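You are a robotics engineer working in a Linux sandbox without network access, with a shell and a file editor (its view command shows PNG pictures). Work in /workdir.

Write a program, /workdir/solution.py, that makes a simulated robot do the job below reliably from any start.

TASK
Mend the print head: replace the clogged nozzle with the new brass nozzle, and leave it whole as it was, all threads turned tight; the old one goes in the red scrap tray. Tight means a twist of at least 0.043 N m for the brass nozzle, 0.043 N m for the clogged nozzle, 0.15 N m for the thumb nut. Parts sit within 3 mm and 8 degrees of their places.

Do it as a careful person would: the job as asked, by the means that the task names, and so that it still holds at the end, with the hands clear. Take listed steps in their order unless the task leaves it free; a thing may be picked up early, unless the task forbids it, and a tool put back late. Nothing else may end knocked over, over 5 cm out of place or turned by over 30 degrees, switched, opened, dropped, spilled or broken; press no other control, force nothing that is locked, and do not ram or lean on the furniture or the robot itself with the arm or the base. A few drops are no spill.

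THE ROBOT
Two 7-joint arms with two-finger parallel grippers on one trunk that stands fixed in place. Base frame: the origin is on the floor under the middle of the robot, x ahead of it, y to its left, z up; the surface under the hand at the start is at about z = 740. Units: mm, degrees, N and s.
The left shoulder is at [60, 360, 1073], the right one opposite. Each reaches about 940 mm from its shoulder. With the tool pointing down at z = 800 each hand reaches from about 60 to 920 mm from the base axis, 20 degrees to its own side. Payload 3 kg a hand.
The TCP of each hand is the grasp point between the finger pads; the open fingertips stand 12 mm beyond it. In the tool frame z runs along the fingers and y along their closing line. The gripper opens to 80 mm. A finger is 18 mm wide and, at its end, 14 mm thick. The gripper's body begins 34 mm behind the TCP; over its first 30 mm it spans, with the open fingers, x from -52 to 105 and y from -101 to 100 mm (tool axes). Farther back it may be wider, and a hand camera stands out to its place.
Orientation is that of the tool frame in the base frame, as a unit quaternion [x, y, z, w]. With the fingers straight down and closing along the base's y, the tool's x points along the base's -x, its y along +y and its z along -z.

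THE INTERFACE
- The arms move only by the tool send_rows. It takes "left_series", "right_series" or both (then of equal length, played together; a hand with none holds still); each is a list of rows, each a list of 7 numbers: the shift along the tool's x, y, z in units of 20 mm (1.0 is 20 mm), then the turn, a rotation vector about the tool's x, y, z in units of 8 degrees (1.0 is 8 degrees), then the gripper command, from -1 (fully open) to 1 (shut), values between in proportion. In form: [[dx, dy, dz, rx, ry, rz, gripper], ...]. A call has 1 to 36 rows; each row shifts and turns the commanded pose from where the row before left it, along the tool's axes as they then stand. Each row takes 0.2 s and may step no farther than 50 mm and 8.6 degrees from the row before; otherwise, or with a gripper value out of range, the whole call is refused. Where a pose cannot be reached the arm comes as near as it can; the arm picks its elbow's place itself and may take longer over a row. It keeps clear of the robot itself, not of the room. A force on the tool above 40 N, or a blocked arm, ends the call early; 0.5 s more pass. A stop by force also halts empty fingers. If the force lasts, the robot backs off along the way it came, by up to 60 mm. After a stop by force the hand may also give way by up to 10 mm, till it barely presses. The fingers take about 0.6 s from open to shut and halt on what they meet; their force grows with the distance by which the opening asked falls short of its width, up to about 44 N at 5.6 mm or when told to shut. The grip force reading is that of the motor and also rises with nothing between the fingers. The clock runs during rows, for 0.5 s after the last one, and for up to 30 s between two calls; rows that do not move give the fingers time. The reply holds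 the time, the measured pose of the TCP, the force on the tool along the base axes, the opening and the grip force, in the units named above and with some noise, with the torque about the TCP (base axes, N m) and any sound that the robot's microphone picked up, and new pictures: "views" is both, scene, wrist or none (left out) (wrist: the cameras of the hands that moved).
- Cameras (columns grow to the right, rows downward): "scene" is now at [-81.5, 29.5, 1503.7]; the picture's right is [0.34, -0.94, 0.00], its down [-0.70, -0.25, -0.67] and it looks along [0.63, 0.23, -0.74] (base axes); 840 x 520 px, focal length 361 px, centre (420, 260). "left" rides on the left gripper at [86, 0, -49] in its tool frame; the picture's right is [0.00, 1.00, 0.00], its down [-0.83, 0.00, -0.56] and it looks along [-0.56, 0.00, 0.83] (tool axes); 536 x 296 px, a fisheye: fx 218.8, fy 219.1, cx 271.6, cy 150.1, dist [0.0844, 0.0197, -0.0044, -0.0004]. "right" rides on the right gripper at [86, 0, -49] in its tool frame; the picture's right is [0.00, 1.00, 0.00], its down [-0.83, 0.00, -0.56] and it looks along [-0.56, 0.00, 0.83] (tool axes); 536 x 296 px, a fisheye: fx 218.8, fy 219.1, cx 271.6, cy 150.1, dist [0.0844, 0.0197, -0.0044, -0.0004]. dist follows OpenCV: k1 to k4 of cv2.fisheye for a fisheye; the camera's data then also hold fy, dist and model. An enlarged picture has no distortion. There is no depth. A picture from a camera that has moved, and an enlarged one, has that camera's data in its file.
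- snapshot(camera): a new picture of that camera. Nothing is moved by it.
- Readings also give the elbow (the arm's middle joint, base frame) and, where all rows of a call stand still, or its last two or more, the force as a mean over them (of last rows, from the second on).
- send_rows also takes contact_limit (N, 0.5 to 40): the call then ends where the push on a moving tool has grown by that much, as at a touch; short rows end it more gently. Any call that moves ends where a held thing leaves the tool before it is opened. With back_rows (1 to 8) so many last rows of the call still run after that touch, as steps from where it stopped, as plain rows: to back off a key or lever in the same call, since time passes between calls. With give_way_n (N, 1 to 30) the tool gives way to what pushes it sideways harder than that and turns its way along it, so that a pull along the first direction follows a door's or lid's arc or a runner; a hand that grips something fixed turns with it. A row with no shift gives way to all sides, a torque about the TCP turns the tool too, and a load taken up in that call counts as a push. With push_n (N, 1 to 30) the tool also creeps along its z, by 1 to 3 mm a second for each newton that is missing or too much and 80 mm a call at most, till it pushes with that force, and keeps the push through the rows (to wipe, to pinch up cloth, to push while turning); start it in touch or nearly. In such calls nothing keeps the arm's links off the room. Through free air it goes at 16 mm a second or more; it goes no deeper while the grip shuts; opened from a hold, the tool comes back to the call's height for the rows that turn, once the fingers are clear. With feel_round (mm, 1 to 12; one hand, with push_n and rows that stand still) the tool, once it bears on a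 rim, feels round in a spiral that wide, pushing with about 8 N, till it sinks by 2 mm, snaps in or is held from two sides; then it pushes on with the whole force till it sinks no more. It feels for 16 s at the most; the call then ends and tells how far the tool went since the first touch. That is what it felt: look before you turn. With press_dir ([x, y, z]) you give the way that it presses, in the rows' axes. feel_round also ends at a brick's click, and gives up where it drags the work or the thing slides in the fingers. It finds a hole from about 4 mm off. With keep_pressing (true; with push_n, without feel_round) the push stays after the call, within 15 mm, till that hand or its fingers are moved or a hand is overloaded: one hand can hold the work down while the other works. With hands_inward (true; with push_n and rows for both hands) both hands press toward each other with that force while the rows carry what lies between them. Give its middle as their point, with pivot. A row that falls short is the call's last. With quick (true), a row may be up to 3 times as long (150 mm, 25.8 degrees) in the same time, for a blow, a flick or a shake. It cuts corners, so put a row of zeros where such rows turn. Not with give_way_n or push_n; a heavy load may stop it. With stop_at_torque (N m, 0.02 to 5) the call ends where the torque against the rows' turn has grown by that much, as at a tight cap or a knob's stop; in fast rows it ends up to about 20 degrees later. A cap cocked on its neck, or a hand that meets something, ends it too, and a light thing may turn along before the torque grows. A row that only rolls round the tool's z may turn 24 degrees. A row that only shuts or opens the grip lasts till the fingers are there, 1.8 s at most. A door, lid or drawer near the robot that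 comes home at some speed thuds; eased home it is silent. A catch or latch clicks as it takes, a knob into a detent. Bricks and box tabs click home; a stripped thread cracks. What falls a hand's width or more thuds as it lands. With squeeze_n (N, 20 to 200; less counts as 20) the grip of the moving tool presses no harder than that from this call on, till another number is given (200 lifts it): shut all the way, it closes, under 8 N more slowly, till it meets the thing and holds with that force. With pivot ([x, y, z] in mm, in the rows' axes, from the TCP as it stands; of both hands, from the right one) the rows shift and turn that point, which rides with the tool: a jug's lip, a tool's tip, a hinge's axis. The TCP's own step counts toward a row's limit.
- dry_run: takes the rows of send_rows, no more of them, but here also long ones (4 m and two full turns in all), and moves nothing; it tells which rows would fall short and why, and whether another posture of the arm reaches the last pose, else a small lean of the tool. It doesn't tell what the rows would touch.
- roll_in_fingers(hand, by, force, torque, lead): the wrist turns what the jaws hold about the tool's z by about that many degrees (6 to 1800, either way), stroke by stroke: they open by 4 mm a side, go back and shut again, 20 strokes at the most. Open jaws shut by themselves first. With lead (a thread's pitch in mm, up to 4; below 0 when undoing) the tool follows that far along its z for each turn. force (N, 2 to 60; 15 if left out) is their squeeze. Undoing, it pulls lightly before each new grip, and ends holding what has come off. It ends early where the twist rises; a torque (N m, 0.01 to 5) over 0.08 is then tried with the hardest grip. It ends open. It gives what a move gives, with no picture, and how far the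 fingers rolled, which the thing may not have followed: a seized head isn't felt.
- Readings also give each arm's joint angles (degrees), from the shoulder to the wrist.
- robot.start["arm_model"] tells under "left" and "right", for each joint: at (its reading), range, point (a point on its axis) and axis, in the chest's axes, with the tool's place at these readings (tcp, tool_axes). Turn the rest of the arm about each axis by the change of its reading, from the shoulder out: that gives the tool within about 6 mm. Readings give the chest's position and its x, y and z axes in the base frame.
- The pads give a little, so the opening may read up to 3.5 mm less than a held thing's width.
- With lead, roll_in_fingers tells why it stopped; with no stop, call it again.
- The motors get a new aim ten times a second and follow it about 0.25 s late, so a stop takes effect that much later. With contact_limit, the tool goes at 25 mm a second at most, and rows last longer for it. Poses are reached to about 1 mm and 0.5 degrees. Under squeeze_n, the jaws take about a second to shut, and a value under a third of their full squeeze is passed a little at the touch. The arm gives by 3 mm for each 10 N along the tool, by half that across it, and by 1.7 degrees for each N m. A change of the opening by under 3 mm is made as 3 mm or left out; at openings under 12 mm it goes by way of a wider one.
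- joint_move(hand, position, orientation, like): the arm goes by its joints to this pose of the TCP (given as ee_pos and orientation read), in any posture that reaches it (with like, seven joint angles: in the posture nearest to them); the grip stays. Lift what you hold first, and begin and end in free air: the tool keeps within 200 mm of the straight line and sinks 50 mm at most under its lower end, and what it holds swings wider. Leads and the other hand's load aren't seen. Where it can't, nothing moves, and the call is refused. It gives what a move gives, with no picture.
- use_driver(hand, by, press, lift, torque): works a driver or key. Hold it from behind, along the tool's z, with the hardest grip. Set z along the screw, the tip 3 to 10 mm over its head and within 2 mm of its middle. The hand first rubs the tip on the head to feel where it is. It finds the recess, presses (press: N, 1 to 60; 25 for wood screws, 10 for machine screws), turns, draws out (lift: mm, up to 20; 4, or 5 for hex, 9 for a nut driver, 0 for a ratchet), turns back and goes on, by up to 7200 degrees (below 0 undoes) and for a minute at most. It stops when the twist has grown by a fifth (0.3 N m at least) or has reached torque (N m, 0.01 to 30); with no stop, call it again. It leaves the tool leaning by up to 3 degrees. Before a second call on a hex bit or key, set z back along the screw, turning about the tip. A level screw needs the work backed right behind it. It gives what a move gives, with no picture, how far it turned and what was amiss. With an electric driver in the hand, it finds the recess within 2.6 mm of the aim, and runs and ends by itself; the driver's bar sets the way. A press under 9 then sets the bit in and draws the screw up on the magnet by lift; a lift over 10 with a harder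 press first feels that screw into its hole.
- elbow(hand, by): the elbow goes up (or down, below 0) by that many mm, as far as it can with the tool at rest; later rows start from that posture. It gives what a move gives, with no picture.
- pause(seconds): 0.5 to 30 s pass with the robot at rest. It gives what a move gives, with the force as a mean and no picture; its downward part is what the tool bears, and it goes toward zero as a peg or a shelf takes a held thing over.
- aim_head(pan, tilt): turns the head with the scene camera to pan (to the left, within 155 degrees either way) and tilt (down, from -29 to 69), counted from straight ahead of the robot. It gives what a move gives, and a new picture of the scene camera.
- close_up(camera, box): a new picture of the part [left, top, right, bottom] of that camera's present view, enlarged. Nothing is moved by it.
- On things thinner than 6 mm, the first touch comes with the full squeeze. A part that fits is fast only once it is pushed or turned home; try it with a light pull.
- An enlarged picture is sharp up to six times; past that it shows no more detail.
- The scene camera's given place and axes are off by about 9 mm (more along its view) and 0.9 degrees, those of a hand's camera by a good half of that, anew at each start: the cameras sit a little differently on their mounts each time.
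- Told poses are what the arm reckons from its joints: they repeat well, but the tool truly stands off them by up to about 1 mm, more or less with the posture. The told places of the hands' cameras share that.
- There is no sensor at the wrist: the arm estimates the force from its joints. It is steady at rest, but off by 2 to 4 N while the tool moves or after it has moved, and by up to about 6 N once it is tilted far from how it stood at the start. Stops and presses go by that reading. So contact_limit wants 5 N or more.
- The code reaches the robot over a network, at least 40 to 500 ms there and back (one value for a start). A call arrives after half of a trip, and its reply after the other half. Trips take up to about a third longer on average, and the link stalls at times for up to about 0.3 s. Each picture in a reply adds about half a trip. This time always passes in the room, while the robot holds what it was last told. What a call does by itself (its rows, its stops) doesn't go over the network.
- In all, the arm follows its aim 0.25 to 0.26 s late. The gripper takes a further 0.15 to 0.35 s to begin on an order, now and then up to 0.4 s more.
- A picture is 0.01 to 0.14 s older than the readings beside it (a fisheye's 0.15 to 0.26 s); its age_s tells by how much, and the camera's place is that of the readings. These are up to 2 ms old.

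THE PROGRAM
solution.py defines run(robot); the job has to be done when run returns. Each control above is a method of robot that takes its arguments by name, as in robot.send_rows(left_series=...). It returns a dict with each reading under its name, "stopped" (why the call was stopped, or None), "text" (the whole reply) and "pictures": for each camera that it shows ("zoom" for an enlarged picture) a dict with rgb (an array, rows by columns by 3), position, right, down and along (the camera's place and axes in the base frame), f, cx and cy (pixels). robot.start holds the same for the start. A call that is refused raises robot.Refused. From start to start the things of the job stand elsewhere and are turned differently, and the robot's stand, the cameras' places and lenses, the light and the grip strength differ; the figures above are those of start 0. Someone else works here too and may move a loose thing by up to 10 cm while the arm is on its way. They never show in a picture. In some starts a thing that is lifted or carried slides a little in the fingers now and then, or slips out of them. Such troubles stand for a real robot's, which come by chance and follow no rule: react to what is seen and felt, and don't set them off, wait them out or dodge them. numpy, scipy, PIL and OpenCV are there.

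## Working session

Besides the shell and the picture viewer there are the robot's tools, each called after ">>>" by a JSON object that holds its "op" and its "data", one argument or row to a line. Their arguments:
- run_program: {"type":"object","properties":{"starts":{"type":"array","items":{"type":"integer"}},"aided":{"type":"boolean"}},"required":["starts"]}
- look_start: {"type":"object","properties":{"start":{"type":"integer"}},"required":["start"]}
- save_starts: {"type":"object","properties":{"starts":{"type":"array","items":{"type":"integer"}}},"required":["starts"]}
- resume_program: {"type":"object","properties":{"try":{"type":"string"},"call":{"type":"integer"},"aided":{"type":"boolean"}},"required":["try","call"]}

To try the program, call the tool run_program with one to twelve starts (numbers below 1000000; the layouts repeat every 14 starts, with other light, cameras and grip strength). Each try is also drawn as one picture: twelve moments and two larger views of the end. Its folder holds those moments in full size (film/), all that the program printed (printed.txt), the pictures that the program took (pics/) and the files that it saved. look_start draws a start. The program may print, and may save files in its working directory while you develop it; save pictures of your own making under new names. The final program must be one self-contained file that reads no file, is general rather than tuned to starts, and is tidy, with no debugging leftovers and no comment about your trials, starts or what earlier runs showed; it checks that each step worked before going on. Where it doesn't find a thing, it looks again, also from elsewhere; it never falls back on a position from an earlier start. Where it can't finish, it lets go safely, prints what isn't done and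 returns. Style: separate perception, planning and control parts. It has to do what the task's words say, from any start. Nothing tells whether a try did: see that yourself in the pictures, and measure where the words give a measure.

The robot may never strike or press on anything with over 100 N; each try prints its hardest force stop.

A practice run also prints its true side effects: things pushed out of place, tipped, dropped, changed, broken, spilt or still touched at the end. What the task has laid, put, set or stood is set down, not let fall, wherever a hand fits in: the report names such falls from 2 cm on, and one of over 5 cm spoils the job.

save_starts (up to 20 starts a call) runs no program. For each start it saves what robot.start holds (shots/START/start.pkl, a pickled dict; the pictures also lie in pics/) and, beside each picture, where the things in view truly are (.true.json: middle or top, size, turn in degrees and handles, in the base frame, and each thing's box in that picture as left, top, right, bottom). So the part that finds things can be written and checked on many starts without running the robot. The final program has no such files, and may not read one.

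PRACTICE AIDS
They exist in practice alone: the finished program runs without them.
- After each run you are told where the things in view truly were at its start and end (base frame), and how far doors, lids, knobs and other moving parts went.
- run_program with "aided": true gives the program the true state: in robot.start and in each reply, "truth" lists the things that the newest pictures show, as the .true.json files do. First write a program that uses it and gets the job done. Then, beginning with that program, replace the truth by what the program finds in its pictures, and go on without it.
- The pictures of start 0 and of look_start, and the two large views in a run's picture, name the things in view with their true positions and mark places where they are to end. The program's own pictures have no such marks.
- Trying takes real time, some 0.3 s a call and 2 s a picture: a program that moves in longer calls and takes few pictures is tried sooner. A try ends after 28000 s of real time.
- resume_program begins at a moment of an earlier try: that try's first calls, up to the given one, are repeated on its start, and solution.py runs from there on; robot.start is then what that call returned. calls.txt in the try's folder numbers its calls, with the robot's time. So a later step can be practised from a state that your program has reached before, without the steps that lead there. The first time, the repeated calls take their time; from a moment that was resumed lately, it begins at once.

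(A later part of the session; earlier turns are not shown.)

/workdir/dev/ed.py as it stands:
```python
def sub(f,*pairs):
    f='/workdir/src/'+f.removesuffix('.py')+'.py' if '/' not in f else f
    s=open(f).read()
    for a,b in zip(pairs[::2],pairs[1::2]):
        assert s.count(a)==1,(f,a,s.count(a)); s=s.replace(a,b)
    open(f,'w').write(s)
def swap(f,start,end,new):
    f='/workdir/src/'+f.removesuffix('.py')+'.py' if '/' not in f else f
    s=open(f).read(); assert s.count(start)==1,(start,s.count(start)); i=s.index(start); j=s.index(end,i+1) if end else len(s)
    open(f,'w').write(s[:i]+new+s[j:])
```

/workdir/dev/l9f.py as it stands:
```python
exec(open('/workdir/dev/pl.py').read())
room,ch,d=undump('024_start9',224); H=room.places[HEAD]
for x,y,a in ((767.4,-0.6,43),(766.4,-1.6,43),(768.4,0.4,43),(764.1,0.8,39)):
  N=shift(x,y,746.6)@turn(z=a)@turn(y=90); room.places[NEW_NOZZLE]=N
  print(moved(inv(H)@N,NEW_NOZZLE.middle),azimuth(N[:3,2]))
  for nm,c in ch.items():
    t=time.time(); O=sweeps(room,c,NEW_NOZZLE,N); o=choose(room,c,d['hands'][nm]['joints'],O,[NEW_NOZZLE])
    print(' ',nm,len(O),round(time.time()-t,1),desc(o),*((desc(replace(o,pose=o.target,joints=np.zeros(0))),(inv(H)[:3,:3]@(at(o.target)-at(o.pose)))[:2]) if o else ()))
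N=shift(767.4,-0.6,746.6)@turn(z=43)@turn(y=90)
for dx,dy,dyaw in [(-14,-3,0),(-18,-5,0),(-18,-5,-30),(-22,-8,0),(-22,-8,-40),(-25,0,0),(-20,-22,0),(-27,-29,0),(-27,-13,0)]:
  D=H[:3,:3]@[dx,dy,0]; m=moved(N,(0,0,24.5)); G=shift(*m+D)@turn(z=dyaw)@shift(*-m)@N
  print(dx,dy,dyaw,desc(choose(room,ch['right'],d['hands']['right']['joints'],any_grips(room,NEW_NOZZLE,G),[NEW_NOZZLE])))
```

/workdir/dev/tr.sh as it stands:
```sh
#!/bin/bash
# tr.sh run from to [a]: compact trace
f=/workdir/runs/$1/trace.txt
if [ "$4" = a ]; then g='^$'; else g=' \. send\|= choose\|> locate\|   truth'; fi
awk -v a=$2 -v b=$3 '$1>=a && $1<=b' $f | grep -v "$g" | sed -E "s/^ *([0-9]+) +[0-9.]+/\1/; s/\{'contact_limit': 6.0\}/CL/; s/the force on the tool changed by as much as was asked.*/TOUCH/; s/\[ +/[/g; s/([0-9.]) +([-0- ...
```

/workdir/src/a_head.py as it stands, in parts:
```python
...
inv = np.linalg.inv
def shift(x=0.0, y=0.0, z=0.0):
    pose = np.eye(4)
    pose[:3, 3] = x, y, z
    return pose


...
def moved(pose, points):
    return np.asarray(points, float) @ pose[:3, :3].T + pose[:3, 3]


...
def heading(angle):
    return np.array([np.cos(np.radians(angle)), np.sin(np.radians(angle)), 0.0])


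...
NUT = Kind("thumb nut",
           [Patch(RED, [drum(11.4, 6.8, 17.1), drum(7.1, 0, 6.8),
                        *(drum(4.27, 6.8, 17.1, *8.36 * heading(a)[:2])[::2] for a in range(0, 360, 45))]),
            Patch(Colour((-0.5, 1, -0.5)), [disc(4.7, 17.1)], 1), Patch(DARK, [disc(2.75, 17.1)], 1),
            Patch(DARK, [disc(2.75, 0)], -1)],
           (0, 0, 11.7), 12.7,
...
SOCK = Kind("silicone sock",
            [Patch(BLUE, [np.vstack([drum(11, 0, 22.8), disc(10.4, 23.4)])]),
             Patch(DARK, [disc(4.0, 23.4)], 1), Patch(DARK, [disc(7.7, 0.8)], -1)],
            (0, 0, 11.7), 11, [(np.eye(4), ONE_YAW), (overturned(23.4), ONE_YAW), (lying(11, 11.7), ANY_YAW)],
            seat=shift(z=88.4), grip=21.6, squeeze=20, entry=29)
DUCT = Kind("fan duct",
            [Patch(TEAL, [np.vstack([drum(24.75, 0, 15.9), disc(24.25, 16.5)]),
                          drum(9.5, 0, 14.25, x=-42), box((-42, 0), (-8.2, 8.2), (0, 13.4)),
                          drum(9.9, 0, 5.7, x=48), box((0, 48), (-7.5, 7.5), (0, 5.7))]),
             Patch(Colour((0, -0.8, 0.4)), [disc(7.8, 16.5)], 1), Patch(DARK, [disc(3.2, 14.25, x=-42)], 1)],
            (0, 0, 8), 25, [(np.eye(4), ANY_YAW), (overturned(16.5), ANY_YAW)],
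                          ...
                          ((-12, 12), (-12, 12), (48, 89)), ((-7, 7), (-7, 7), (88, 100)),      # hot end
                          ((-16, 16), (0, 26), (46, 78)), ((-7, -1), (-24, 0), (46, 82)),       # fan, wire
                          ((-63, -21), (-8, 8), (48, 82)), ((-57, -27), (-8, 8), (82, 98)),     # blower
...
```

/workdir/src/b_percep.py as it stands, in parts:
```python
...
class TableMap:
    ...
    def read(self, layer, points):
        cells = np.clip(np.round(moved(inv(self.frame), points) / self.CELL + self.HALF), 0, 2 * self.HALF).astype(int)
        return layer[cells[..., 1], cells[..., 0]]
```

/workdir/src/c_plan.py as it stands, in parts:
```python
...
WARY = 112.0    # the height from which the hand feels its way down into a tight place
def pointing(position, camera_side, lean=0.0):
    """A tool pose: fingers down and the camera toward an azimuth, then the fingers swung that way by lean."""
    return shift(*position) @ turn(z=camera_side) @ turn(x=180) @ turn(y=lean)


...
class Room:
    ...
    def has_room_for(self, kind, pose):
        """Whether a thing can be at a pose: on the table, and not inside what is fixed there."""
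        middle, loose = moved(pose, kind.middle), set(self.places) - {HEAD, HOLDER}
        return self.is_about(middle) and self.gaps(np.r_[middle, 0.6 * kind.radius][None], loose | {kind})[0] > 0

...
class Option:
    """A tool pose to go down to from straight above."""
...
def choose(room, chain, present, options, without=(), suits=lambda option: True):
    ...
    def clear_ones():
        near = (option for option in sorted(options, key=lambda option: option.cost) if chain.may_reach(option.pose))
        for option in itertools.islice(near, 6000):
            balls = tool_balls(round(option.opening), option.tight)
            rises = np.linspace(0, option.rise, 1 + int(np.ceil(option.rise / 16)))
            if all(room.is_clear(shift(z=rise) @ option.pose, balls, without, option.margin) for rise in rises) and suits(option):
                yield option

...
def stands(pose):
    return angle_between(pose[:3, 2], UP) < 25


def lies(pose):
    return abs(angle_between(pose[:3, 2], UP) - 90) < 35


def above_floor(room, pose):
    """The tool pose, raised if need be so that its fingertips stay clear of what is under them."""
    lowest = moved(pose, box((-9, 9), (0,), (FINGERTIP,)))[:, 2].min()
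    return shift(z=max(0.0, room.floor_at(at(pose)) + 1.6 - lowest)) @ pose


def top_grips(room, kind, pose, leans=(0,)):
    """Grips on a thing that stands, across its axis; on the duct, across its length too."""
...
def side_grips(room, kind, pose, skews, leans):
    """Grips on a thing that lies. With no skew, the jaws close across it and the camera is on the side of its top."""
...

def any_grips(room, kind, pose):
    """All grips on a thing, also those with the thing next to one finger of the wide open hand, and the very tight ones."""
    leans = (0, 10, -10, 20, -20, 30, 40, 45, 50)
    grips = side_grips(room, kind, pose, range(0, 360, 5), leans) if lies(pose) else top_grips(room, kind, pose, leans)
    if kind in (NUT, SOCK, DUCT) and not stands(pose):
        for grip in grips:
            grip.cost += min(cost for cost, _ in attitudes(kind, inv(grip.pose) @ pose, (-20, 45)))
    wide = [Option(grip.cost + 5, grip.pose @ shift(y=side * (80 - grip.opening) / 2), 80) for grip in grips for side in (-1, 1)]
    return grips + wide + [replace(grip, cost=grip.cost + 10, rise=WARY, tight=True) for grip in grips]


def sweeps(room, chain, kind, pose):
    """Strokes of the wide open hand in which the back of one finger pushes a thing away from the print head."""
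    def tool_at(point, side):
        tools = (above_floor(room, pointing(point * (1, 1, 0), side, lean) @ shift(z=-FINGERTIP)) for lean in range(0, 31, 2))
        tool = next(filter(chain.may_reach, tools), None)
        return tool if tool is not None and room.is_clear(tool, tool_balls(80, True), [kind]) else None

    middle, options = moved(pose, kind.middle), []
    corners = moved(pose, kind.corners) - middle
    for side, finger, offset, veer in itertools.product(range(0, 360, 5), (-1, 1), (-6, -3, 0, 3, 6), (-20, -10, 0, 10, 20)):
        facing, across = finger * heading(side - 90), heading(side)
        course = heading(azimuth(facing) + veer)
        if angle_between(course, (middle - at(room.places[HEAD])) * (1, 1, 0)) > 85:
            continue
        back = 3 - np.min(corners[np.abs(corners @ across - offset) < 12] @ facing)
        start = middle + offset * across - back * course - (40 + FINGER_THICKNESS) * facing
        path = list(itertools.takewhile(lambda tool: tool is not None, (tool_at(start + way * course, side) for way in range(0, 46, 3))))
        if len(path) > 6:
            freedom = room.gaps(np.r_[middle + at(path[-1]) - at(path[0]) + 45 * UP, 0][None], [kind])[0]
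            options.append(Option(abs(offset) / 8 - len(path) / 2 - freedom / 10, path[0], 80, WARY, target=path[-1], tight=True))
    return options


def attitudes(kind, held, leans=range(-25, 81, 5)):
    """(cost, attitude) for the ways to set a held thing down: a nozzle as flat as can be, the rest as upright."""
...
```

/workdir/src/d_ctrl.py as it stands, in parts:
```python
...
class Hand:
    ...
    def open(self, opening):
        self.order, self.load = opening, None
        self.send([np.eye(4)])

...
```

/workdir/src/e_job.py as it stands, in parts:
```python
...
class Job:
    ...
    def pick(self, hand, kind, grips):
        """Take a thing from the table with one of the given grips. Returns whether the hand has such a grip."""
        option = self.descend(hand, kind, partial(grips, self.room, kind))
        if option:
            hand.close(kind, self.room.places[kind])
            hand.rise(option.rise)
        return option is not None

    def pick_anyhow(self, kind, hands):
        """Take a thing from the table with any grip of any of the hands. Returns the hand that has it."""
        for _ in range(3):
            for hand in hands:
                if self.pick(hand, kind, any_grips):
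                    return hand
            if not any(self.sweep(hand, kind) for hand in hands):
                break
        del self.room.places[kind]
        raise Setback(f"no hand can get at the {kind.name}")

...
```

>>> {"op": "resume_program", "data": {
  "try": "024_start9",
  "call": 224,
  "aided": true
}}

```text
start 9: the program ran to its end; ended at 603 s after 11 calls; force stops 0; side effects: none; picture: runs/030_start9/film.png
truly, at the start (base frame, mm): fan duct middle [730.0, 53.0, 846.0], turned -90.0 degrees; brass nozzle middle [780.0, 12.0, 746.0], turned -47.0 degrees; thumb nut middle [730.0, 98.0, 852.0], turned -90.0 degrees; red scrap tray top [695.0, 276.0, 744.0], turned -83.0 degrees; red scrap tray middle [695.0, 276.0, 751.0], turned -83.0 degrees
truly, at the end (base frame, mm): fan duct middle [648.0, 172.0, 748.0], turned -60.0 degrees; brass nozzle middle [780.0, 12.0, 746.0], turned -47.0 degrees; silicone sock middle [630.0, 29.0, 752.0], turned -60.0 degrees; thumb nut middle [631.0, 110.0, 748.0], turned 44.0 degrees; clogged nozzle middle [694.0, 284.0, 751.0], turned 120.0 degrees; red scrap tray top [695.0, 276.0, 744.0], turned -83.0 degrees; red scrap tray middle [695.0, 276.0, 751.0], turned -83.0 degrees; leaflet middle [1041.0, 64.0, 873.0], turned -93.0 degrees
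[9] left
calls 11 time 603.3 cpu 1
```

```bash
cd /workdir && W=200 dev/tr.sh 030_start9 5 12 a; f=$(ls runs/030_start9/pics/*_zoom.png | tail -1); cp $f pics/m.png
```

```text
5 . send l 2  [755.3 45.7 889.7] s0 l-10 w 0.0 F [0.4 0.6 0.7]
6  . send l 36 CL [753.8 45.6 820.] s0 l-10 w 0.0 F [0.9 -0.3 2.3] [11 70 27 46 -22 77 -150]
7  . send l 2 CL [753.8 45.4 817.] s0 l-10 w 0.0 F [0.8 -0.9 1.7]
8  . send l 2 CL [754.9 45.7 815.] s0 l-10 w 0.0 F [0.3 -0.5 1.7]
9  . send l 5 CL [754.9 46.1 809.7] s0 l-10 w 0.0 F [1. -1.3 0.6]
9 = lower left [754.8 45.8 810.1]z[-17 0 -98]y-0 2 2 -> -0.38
9 PRINT left -0.38290027079528954 [-3.7 -25.1 69.6]
11 . send l 14  [754.8 45.7 889.] s0 l-10 w 0.0 F [0.6 -0.8 0.] [12 65 27 44 -21 83 -150]
```

View /workdir/pics/m.png

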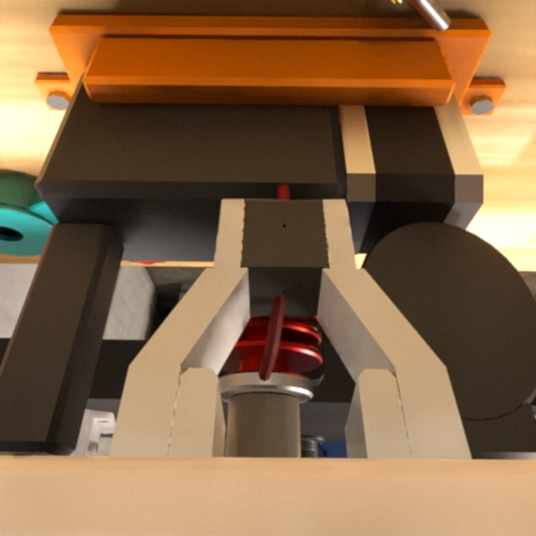

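```bash
cd /workdir && cat > /tmp/e7.py <<'E'
exec(open('/workdir/dev/ed.py').read())
sub('a_head', """((-16, 16), (0, 26), (46, 78)), ((-7, -1), (-24, 0), (46, 82)),       # fan, wire""",
              """((-16, 16), (0, 26), (46, 78)),                                       # fan""")
swap('c_plan', 'def any_grips(', 'def sweeps(', '''def any_grips(room, kind, pose):
    """All plain grips on a thing; on one that has fallen over, best those from which it can be set upright."""
    leans = (0, 10, -10, 20, -20, 30, 40, 45, 50)
    grips = side_grips(room, kind, pose, range(0, 360, 5), leans) if lies(pose) else top_grips(room, kind, pose, leans)
    if kind in (NUT, SOCK, DUCT) and not stands(pose):
        for grip in grips:
            grip.cost += min(cost for cost, _ in attitudes(kind, inv(grip.pose) @ pose, (-20, 45)))
    return grips


def tight_grips(room, kind, pose):
    """Grips with little room round the hand; also those in which one finger of the wide open hand draws the thing in."""
    middle, options = moved(pose, kind.middle), []
    corners = moved(pose, kind.corners) - middle
    for side, offset in itertools.product(range(0, 360, 5), (0, -5, 5)):
        closing = heading(side - 90)
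        extent = corners[np.abs(corners @ heading(side) - offset) < 12] @ closing
        low, high = extent.min() - 3, extent.max() + 3
        for opening, aside in ((high - low, (high + low) / 2), (80, high - 40), (80, low + 40)):
            if high - low > 80 or not room.has_room_for(kind, shift(*aside * closing) @ pose):
                continue
            for lean, margin in itertools.product((0, 2, 4, 6, 10, 20, 30, 40, 50, 55), (0, 2)):
                grip = above_floor(room, pointing(middle + offset * heading(side) + aside * closing, side, lean) @ shift(z=-4))
                cost = (high - low) / 10 + abs(offset) / 3 + lean / 30 - 2 * margin
                options.append(Option(cost, grip, opening, WARY, margin=margin, tight=True))
    return options


''')
sub('e_job', """            for hand in hands:
                if self.pick(hand, kind, any_grips):
""", """            for grips, hand in itertools.product((any_grips, tight_grips), hands):
                if self.pick(hand, kind, grips):
""")
sub('c_plan', "for option in itertools.islice(near, 6000):", "for option in itertools.islice(near, 9000):")
E
python /tmp/e7.py; sed -i 's/any_grips(room,NEW/tight_grips(room,NEW/; s/for dx,dy,dyaw in \[/for dx,dy,dyaw in [(-20,4,0),(-23,-4,-24),/' dev/l9f.py; time python dev/l9f.py
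```

```text
[-33.72 -55.4    6.52] 43.0
  left 2 4.1 c-2.9 [814,79,754] side -20 lean 4 w80 q[19,62,3,52,-3,62,-179] c-2.9 [805,56,754] side -20 lean 4 w80 q[] [-22.53   8.26]
  right 0 1.9 NONE
[-34.72 -54.4    6.52] 43.0
  left 1 3.4 c-2.6 [813,78,754] side -20 lean 4 w80 q[19,62,3,52,-3,62,-178] c-2.6 [805,58,754] side -20 lean 4 w80 q[] [-19.72   7.23]
  right 0 1.9 NONE
[-32.73 -56.41   6.52] 43.0
  left 3 4.2 c-4.7 [804,82,754] side -15 lean 2 w80 q[19,61,3,54,-3,63,-173] c-4.7 [806,58,754] side -15 lean 4 w80 q[] [-23.8   -1.64]
  right 0 1.9 NONE
[-33.61 -53.23   6.52] 39.0
  left 0 3.2 NONE
  right 0 1.9 NONE
-20 4 0 NONE
-23 -4 -24 c-0.2 [789,-36,755] side 0 lean 6 w80 q[24,58,1,59,-4,57,-154]
-14 -3 0 NONE
-18 -5 0 c4.5 [792,-31,755] side 5 lean 6 w80 q[24,60,1,57,-3,58,-159]
-18 -5 -30 c1.1 [793,-32,754] side 5 lean 4 w80 q[24,62,1,52,-3,62,-160]
-22 -8 0 c0.6 [795,-35,755] side 5 lean 6 w80 q[24,60,1,56,-3,58,-159]
-22 -8 -40 c-0.6 [793,-36,755] side 0 lean 10 w80 q[23,56,2,64,-7,51,-152]
-25 0 0 c0.1 [785,-37,754] side 0 lean 4 w80 q[24,59,1,58,-3,60,-154]
-20 -22 0 c1.0 [809,-33,755] side 5 lean 10 w80 q[24,61,1,55,-5,54,-158]
-27 -29 0 c-0.2 [816,-40,756] side 5 lean 20 w80 q[23,56,1,69,-12,37,-153]
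-27 -13 0 c-0.1 [798,-39,755] side 0 lean 10 w80 q[23,57,2,62,-7,52,-152]
real	1m13.943s
user	1m13.521s
sys	0m0.555s
```

```bash
cd /workdir && cat > /tmp/e8.py <<'E'
exec(open('/workdir/dev/ed.py').read())
sub('c_plan', "for lean in range(0, 31, 2))", "for lean in (*range(12), 15, 20, 30))", "- len(path) / 2 - freedom / 10", "- len(path) / 2 - freedom / 4",
 "itertools.product(range(0, 360, 5), (-1, 1), (-6, -3, 0, 3, 6), (-20, -10, 0, 10, 20))", "itertools.product(range(0, 360, 3), (-1, 1), range(-6, 7, 2), range(-20, 21, 10))")
E
python /tmp/e8.py; sed -i '/^N=shift(767.4/,$d' dev/l9f.py; time python dev/l9f.py
```

```text
[-33.72 -55.4    6.52] 43.0
  left 7 9.7 c-9.7 [807,80,754] side -18 lean 2 w80 q[19,62,3,52,-3,64,-177] c-9.7 [807,53,754] side -18 lean 5 w80 q[] [-26.79  -0.29]
  right 0 4.4 NONE
[-34.72 -54.4    6.52] 43.0
  left 5 8.6 c-8.5 [806,79,754] side -18 lean 2 w80 q[19,62,3,52,-3,64,-176] c-8.5 [806,58,754] side -18 lean 4 w80 q[] [-20.86  -0.29]
  right 0 4.5 NONE
[-32.73 -56.41   6.52] 43.0
  left 13 10.4 c-11.0 [808,81,754] side -18 lean 2 w80 q[19,62,2,51,-3,64,-177] c-11.0 [808,48,755] side -18 lean 6 w80 q[] [-32.72  -0.29]
  right 0 4.6 NONE
[-33.61 -53.23   6.52] 39.0
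  left 2 7.4 c-6.7 [807,80,754] side -18 lean 2 w80 q[19,62,3,52,-3,64,-177] c-6.7 [804,62,754] side -18 lean 3 w80 q[] [-17.75   2.74]
  right 0 4.5 NONE
real	0m54.615s
user	0m54.279s
sys	0m0.459s
```

```bash
cd /workdir && ls && ls dev src && cat build.sh && wc -l src/*.py && ls runs 2>/dev/null | tail -20
```

```text
__pycache__
build.sh
dev
pics
runs
shots
solution.py
src
start0
dev:
FP.pkl
M.pkl
M2.pkl
base.py
cal1.py
cal2.py
cal3.py
cal4.py
cal5.py
debug.py
e1.py
e10.py
e2.py
e3.py
e4.py
e5.py
e6.py
e7.py
e8.py
e9.py
ed.py
h1.py
h2.py
h3.py
h4.py
kin0.py
l9.py
l9b.py
l9c.py
l9d.py
l9e.py
l9f.py
l9g.py
l9h.py
l9i.py
l9j.py
l9k.py
lib.py
mkres.py
mont.py
off.json
pl.py
plan_test.py
pt2.py
pt3.py
r1.py
reg.py
res.py
show.py
st6.py
t.py
t1.py
t2.py
t3.py
tr.sh
v1.py
v10.py
v11.py
v12.py
v13.py
v14.py
v2.py
v3.py
v4.py
v5.py
v6.py
v7.py
v8.py
v9.py
x_torque.py

src:
a_head.py
b_percep.py
c_plan.py
d_ctrl.py
e_job.py
#!/bin/bash
cd /workdir
if [ "$1" = final ]; then cat src/[a-e]*.py > solution.py; else cat src/[a-e]*.py dev/debug.py $1 > solution.py; fi
python -m py_compile solution.py && wc -l solution.py; python -m pyflakes solution.py 2>/dev/null | head
  240 src/a_head.py
  396 src/b_percep.py
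  446 src/c_plan.py
  203 src/d_ctrl.py
  422 src/e_job.py
 1707 total
024_start19
024_start21
024_start24
024_start29
024_start34
024_start39
024_start9
025_start9
026_start42
026_start43
026_start44
026_start45
026_start46
026_start47
026_start48
026_start49
027_start9
028_start9
029_start9
030_start9
```

```bash
cd /workdir && cat src/e_job.py
```

```text
# ======================================================================================================================
# THE JOB
# ======================================================================================================================

ATTEMPTS = 6
PARTS = (NUT, DUCT, SOCK, OLD_NOZZLE)


class Job:
    def __init__(self, robot):
        self.robot, self.room = robot, Room(TABLE_HEIGHT)
        self.hands = [Hand(robot, side, self.room) for side in ("left", "right")]       # the one that mends comes first
        self.busy = None                                                                # the one that is out at the table
        self.pan, self.tilt = robot.start["head pan, tilt"]
        self.misfits = []                                                               # parts found to stand proud of their seats

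    def steps(self):
        return [("find the print head", self.find_head), ("measure the print head", self.measure_head),
                ("find the tray and the brass nozzle", self.find_things),
                *((f"take off the {kind.name}", partial(self.take_off, kind)) for kind in PARTS),
                *((f"fit the {kind.name}", partial(self.put_on, kind)) for kind in (NEW_NOZZLE, SOCK, DUCT, NUT)),
                ("check the clogged nozzle in the tray", self.check_tray)]

    def run(self):
        steps = self.steps()
        while steps and self.insist(steps[0][1]):
            steps.pop(0)
        self.insist(self.withdraw)
        print("Not done: " + "; ".join(name for name, _ in steps) if steps else "The print head is mended.")

    def insist(self, step):
        for attempt in range(ATTEMPTS):
            try:
                if attempt:
                    self.back_off()
                step()
                return True
            except (Setback, self.robot.Refused) as setback:
                print(f"Setback: {setback}")
        return False

    def back_off(self):
        hand = self.busy
        if hand and not hand.load and hand.order < 20:
            hand.open(max(hand.opening + 12, 26))
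        if hand and hand.pose[2, 3] < self.room.table + 200:
            hand.rise(35)

    def use(self, hand):
        """Make this hand the one at the table."""
        if self.busy not in (None, hand):
            self.park(self.busy)
        self.busy = hand
        if hand.mount is None:
            self.calibrate(hand)
        return hand

    def go(self, hand, options):
        option = hand.choose(options)
        if option:
            hand.travel(option)
        return option is not None

    def park(self, hand):
        self.go(hand, [Option(0, parking(hand.chain, self.pan), 80, 0)])

    def withdraw(self):
        if self.busy and self.busy.load:
            self.put_aside(self.busy)
        if self.busy:
            self.park(self.busy)

    # ---- finding things ----

    def find_head(self):
        for pan in self.pan + np.array((0, -35, 35, -70, 70)):
            self.pan = float(np.clip(pan, -120, 120))
            for hand in self.hands:
                self.park(hand)
            picture = self.robot.aim_head(pan=self.pan, tilt=self.tilt)["pictures"]["scene"]
            wide, level = View(picture), self.room.table + HEAD.middle[2]
            for pixel in blobs(wide, HEAD, level, wide.hidden())[:3]:
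                box = zoom_box(picture, moved(inv(wide.eye), wide.on_level(pixel, level)), 3.5)
                hits = search(View(self.robot.close_up(camera="scene", box=box)["pictures"]["zoom"]), HEAD, self.room.table, tries=2)
                if hits and hits[0][0] > 0.3:
                    self.set_head(hits[0][1])
                    self.find_leaflet(wide)
                    self.hands.sort(key=lambda hand: effort(self.room, hand.chain, hand.joints))
                    return
        raise Setback("the print head is not to be seen")

    def set_head(self, pose):
        self.room.table = pose[2, 3]
        self.room.places[HEAD] = shift(*at(pose)) @ turn(z=azimuth(pose[:3, 0]))
        self.room.places.update({kind: self.room.seat(kind) for kind in PARTS})

    def find_leaflet(self, view):
        """Where the leaflet stands. Until it is seen, all the space behind the print head is kept clear of."""
        room, head = self.room, self.room.places[HEAD]
        guess = room.places.setdefault(LEAFLET, head @ shift(y=-100) @ turn(z=-90))
        hits = search(view, LEAFLET, room.table, lambda point: length(point - at(head)) < 550)
        quality, pose = best([refine(view, LEAFLET, guess, reach=25), *hits])
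        if quality > SURE:
            room.places[LEAFLET] = pose

    def calibrate(self, hand):
        for lookout in LOOKOUTS:
            if self.go(hand, lookouts(self.room, hand.chain, *lookout)):
                self.pad_view = hand.look(at(hand.pose), 2)
                mount, quality = calibrate_on_pads(self.pad_view)
                if quality > 0.6:
                    hand.mount = mount
                    return
        raise Setback(f"the {hand.side} camera does not make out its fingers")

    def measure_head(self):
        """Look at the print head from above, then from all round, which also gives the camera's mount exactly."""
        hand, room = self.use(self.hands[0]), self.room
        for lookout in LOOKOUTS:
            self.go(hand, lookouts(room, hand.chain, *lookout))
            quality, head = best(search(hand.look(moved(room.places[HEAD], (0, 0, 70)), 3), HEAD, room.table, tries=2))
            if quality > 0.3:
                break
        else:
            raise Setback("the hand's camera does not make out the print head")
        self.set_head(head)
        self.look_over(hand)
        views = [hand.look(moved(room.seat(DUCT), DUCT.middle), 2.6)
                 for side in (170, 80, -10, -100) if self.go(hand, lookouts(room, hand.chain, (0, 0, 170), side))]
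        mount, head, nut_yaw, quality = calibrate_on_head(self.pad_view, views, hand.mount, room.places[HEAD])
        if len(views) < 2 or quality < 0.5:
            raise Setback("the views of the print head do not agree")
        hand.mount = mount
        self.set_head(head)
        room.places[NUT] = room.seat(NUT) @ turn(z=nut_yaw)

    def look_over(self, hand):
        """See from the front where the table is bare, and where the leaflet and the holder stand."""
        room = self.room
        self.go(hand, lookouts(room, hand.chain, *LOOKOUTS[0]))
        view = hand.look(moved(room.places[HEAD], (0, 0, 55)), 1.5)
        room.map = TableMap(view, room.places[HEAD])
        self.find_leaflet(view)
        hits = search(view, HOLDER, room.table, room.is_about, room.screens(HOLDER))
        if hits and hits[0][0] > SURE:
            room.places[HOLDER] = hits[0][1]

    def find_things(self):
        for kind in (TRAY, NEW_NOZZLE):
            self.find(kind)

    def scan(self, hand, kind, point, zoom):
        """Whether a thing is on the table in a view round a point. Each likely spot gets a closer look."""
        room, hits = self.room, []
        others = room.screens(kind)
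        view, level = hand.look(point, zoom), room.table + moved(kind.rests[0][0], kind.middle)[2]
        spots = [view.on_level(pixel, level) for pixel in blobs(view, kind, level, view.hidden(others))[:40]]
        for spot in [spot for spot in spots if room.is_about(spot)][:3]:
            if best(hits)[0] < 0.6:
                hits += search(hand.look_at(kind, spot), kind, room.floor_at(spot),
                               lambda point: length(point - spot) < 15 + kind.radius, others, 2)
                hits = [hit for hit in hits if room.has_room_for(kind, hit[1])]
        quality, pose = best(hits)
        if quality > SURE:
            room.places[kind] = pose
        return quality > SURE

    def find(self, kind):
        """Look for a thing from one place after another."""
        hand, room = self.busy, self.room
        room.places.pop(kind, None)
        for lookout in LOOKOUTS:
            if not self.go(hand, lookouts(room, hand.chain, *lookout)):
                continue
            middle = moved(room.places[HEAD], (lookout[0][0], 0, 0))
            tiles = [(middle + 55 * UP, 1.5)] + [(middle + x * room.places[HEAD][:3, 0], 2.2) for x in (-230, 230)]
            if kind.seat is not None and self.look_at_seat(hand, kind) is not None:
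                return
            if any(self.scan(hand, kind, *tile) for tile in tiles):
                return
        raise Setback(f"the {kind.name} is not to be seen")

    def look_at_seat(self, hand, kind):
        """How high above its seat a part is seen. Where it is not seen there, it counts as lost."""
        seat = self.room.seat(kind)
        height, quality = on_seat(hand.look_at(kind, moved(seat, kind.middle)), kind, seat)
        self.room.places.pop(kind, None)
        if quality < SURE:
            return None
        self.room.places[kind] = seat @ shift(z=height)
        return height

    def locate(self, hand, kind):
        """Look again at a thing on the table, and for it if it is no longer there."""
        if kind not in self.room.places:
            return self.find(kind)
        room, pose = self.room, self.room.places[kind]
        middle, others = moved(pose, kind.middle), room.screens(kind)
        view = hand.look_at(kind, middle)
        hits = [refine(view, kind, pose, others=others, reach=4)] if kind.can_rest(pose) else []
        if best(hits)[0] < 0.7:
            hits += search(view, kind, room.table if kind is TRAY else room.floor_at(middle), room.is_about, others, 2)
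        quality, pose = best(hit for hit in hits if room.has_room_for(kind, hit[1]))
        if quality > SURE or quality > 0.6 * SURE and is_near(pose, room.places[kind], 3, 10):
            room.places[kind] = pose
        else:
            self.find(kind)

    # ---- handling things ----

    def approach(self, hand, plan, look):
        """Hover over the option that plan() gives; look() and plan anew while that changes. None if there is none."""
        option = plan()
        for _ in range(5):
            if option is None:
                return None
            hand.travel(option)
            look()
            option = plan()
            if option and is_near(hand.pose, option.hover, 6, 8) and (hand.load or abs(option.opening - hand.order) < 3):
                hand.settle(option.hover)
                return option
        raise Setback("the thing keeps changing its place")

    def descend(self, hand, kind, options):
        """Bring the open hand down to a thing on the table, by one of options(its pose). Returns that option, if any."""
        def plan():
            return None if self.room.is_on_head(kind) else hand.choose(options(self.room.places[kind]), [kind])

        option = plan() and self.approach(self.use(hand), plan, partial(self.locate, hand, kind))
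        if option:
            left = hand.lower(option.pose, 2)
            if left > 3.5:
                raise Setback(f"the hand meets something on its way down to the {kind.name}")
            if left > 0.8:
                hand.rise(0.5)
        return option

    def pick(self, hand, kind, grips):
        """Take a thing from the table with one of the given grips. Returns whether the hand has such a grip."""
        option = self.descend(hand, kind, partial(grips, self.room, kind))
        if option:
            hand.close(kind, self.room.places[kind])
            hand.rise(option.rise)
        return option is not None

    def pick_anyhow(self, kind, hands):
        """Take a thing from the table with any grip of any of the hands. Returns the hand that has it."""
        for _ in range(3):
            for grips, hand in itertools.product((any_grips, tight_grips), hands):
                if self.pick(hand, kind, grips):
                    return hand
            if not any(self.sweep(hand, kind) for hand in hands):
                break
        del self.room.places[kind]
        raise Setback(f"no hand can get at the {kind.name}")

    def sweep(self, hand, kind):
        """Push a thing out of a tight place. Returns whether the hand has such a stroke."""
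        pose = self.room.places[kind]
        strokes, middle = sweeps(self.room, hand.chain, kind, pose), moved(pose, kind.middle)
        option = self.descend(hand, kind, lambda seen: strokes if length(moved(seen, kind.middle) - middle) < 4 else [])
        if option:
            hand.send(hand.steps([option.target], 2), contact_limit=2 * hand.TOUCH)
            hand.rise(option.rise)
            self.room.places[kind] = shift(*0.8 * (at(option.target) - at(option.pose))) @ self.room.places[kind]
            self.locate(hand, kind)
        return option is not None

    def set_down(self, hand, plan, look=lambda: None):
        """Set the held thing down where plan() says. Returns whether there is such a place."""
        kind = hand.load
        option = self.approach(hand, plan, lambda: (hand.check_load(), look()))
        if option is None:
            return False
        if hand.lower(shift(z=-1.5) @ option.pose, 4) > 14:
            raise Setback(f"something is in the way of the {kind.name}")
        self.room.places[kind] = hand.pose @ hand.held
        hand.open(min(80, max(option.opening, hand.opening + 10)))
        hand.rise(HOVER)
        return True

    def put_aside(self, hand, taker=None):
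        """Set the held thing on the table; if a taker is named, best so that this hand gets a good grip on it there."""
        room, kind = self.room, hand.load

        def suits(option):
            return taker.choose(mounting_grips(room, kind, option.target)) is not None

        def plan():
            options = table_placings(room, kind, hand.held, (taker or hand).chain.shoulder)
            return taker and hand.choose(options, suits=suits) or hand.choose(options)

        if not self.set_down(hand, plan):
            raise Setback(f"there is no room for the {kind.name}")

    def take_off(self, kind):
        """Take a part off the print head and put it away."""
        room = self.room
        if not self.busy.load and kind not in room.places:
            self.find(kind)
        if room.is_on_head(kind):
            self.pull_off(self.use(self.hands[0]), kind)
        if kind is OLD_NOZZLE:
            self.scrap()
        elif self.busy.load:
            self.put_aside(self.busy)

    def hover_over_seat(self, hand, kind):
        """Bring the open hand over a part on the print head. Returns the option to grip it with."""
        pose = put_at(self.room.places[kind], at(self.room.seat(kind)))
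        option = hand.choose(top_grips(self.room, kind, pose), PARTS + (NEW_NOZZLE,))
        if option is None:
            raise Setback(f"the {kind.name} is out of reach")
        hand.travel(option)
        return option

    def reach_down(self, hand, kind, option):
        hand.settle(option.hover)
        if hand.lower(option.pose, 1.5) > 2.5:
            raise Setback(f"the hand meets something on its way down to the {kind.name}")
        hand.settle(option.pose)

    def pull_off(self, hand, kind):
        self.reach_down(hand, kind, self.hover_over_seat(hand, kind))
        grip = inv(hand.pose) @ self.room.seat(kind) @ shift(z=0.7 * kind.thread)
        if kind.thread and not hand.unscrew(moved(self.room.seat(kind), (0, 0, kind.grip))):
            raise Setback(f"the {kind.name} has not come off its thread")
        hand.close(kind, hand.pose @ grip)
        hand.rise(kind.entry + 12, 3)
        hand.check_load()

    def scrap(self):
        """Lay the clogged nozzle in the tray; by way of the table and the other hand if this one does not reach."""
        room = self.room
        for _ in range(3):
            if not self.busy.load:
                if room.is_in_tray(moved(room.places[OLD_NOZZLE], OLD_NOZZLE.middle)):
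                    return
                self.pick_anyhow(OLD_NOZZLE, sorted(self.hands, key=lambda hand: length(at(room.places[TRAY]) - hand.chain.shoulder)))
            hand = self.busy
            if not self.set_down(hand, lambda: hand.choose(tray_placings(room, OLD_NOZZLE, hand.held)), partial(self.locate, hand, TRAY)):
                self.put_aside(hand, self.hands[1 - self.hands.index(hand)])
            self.locate(hand, OLD_NOZZLE)
        raise Setback("the clogged nozzle does not get to the tray")

    def put_on(self, kind):
        """Bring a part to its seat and make it fast."""
        room, hand = self.room, self.hands[0]
        if not self.busy.load and kind not in room.places:
            self.find(kind)
        for _ in range(4):
            if room.is_on_head(kind):
                break
            if (hand.load or not self.busy.load and self.pick(hand, kind, mounting_grips)) and self.seat(hand, kind):
                break
            carrier = self.busy if self.busy.load else self.pick_anyhow(kind, self.hands)
            self.put_aside(carrier, hand)
            self.locate(carrier, kind)
        else:
            raise Setback(f"the {kind.name} does not come to lie in a way that lets it be fitted")
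        self.fasten(self.use(hand), kind)

    def seat(self, hand, kind):
        """Lower the held part onto its seat, or leave it at the start of its thread. Returns whether it has got there."""
        if not hand.check_load():
            return False
        option = self.approach(hand, lambda: hand.choose(seatings(self.room, kind, hand.held), PARTS + (NEW_NOZZLE,)), hand.check_load)
        if option is None:
            return False
        hand.settle(shift(z=kind.entry - kind.thread + 3) @ option.pose, 0.4)
        if hand.lower(shift(z=-1) @ option.pose, 3, 2) > 4.5:
            hand.push(8, feel_round=4)
        miss = at(hand.pose) - at(option.pose)
        if miss[2] > 3.5 or length(miss[:2]) > 3.5:
            hand.rise(option.rise - miss[2])
            return False
        if kind.thread:
            hand.open(option.opening)
            self.room.places[kind] = option.target
            hand.rise(HOVER)
        return True

    def fasten(self, hand, kind):
        """Screw or press a part home, and see that it is."""
        room, seat = self.room, self.room.seat(kind)
        if not hand.load:
            option = self.hover_over_seat(hand, kind)
            if self.look_at_seat(hand, kind) is None:
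                raise Setback(f"the {kind.name} has not stayed on the print head")
            self.reach_down(hand, kind, option)
        if not kind.thread:
            if not hand.load:
                hand.close(kind, room.places[kind])
            hand.push(25 if kind is SOCK else 8)
            room.places[kind] = seat
        elif not hand.tighten(moved(seat, (0, 0, kind.grip + PITCH / 2)), kind.torque):
            raise Setback(f"the {kind.name} has not come tight")
        if kind is NEW_NOZZLE:
            hand.nip_up()
        hand.open(max(hand.opening, 2 * kind.radius + 12))
        hand.rise(HOVER)
        height = self.look_at_seat(hand, kind)
        if height is None or height > 1.5:
            self.misfits.append(kind)
            if height and self.misfits.count(kind) == 2:
                self.pull_off(hand, kind)
            raise Setback(f"the {kind.name} is not down on its seat")

    def check_tray(self):
        room = self.room
        if not self.busy.load:
            self.go(self.busy, lookouts(room, self.busy.chain, moved(inv(room.places[HEAD]), at(room.places[TRAY])) + (0, -20, 215), 90))
            for kind in (TRAY, OLD_NOZZLE):
                self.locate(self.busy, kind)
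        self.scrap()


def run(robot):
    Job(robot).run()
```

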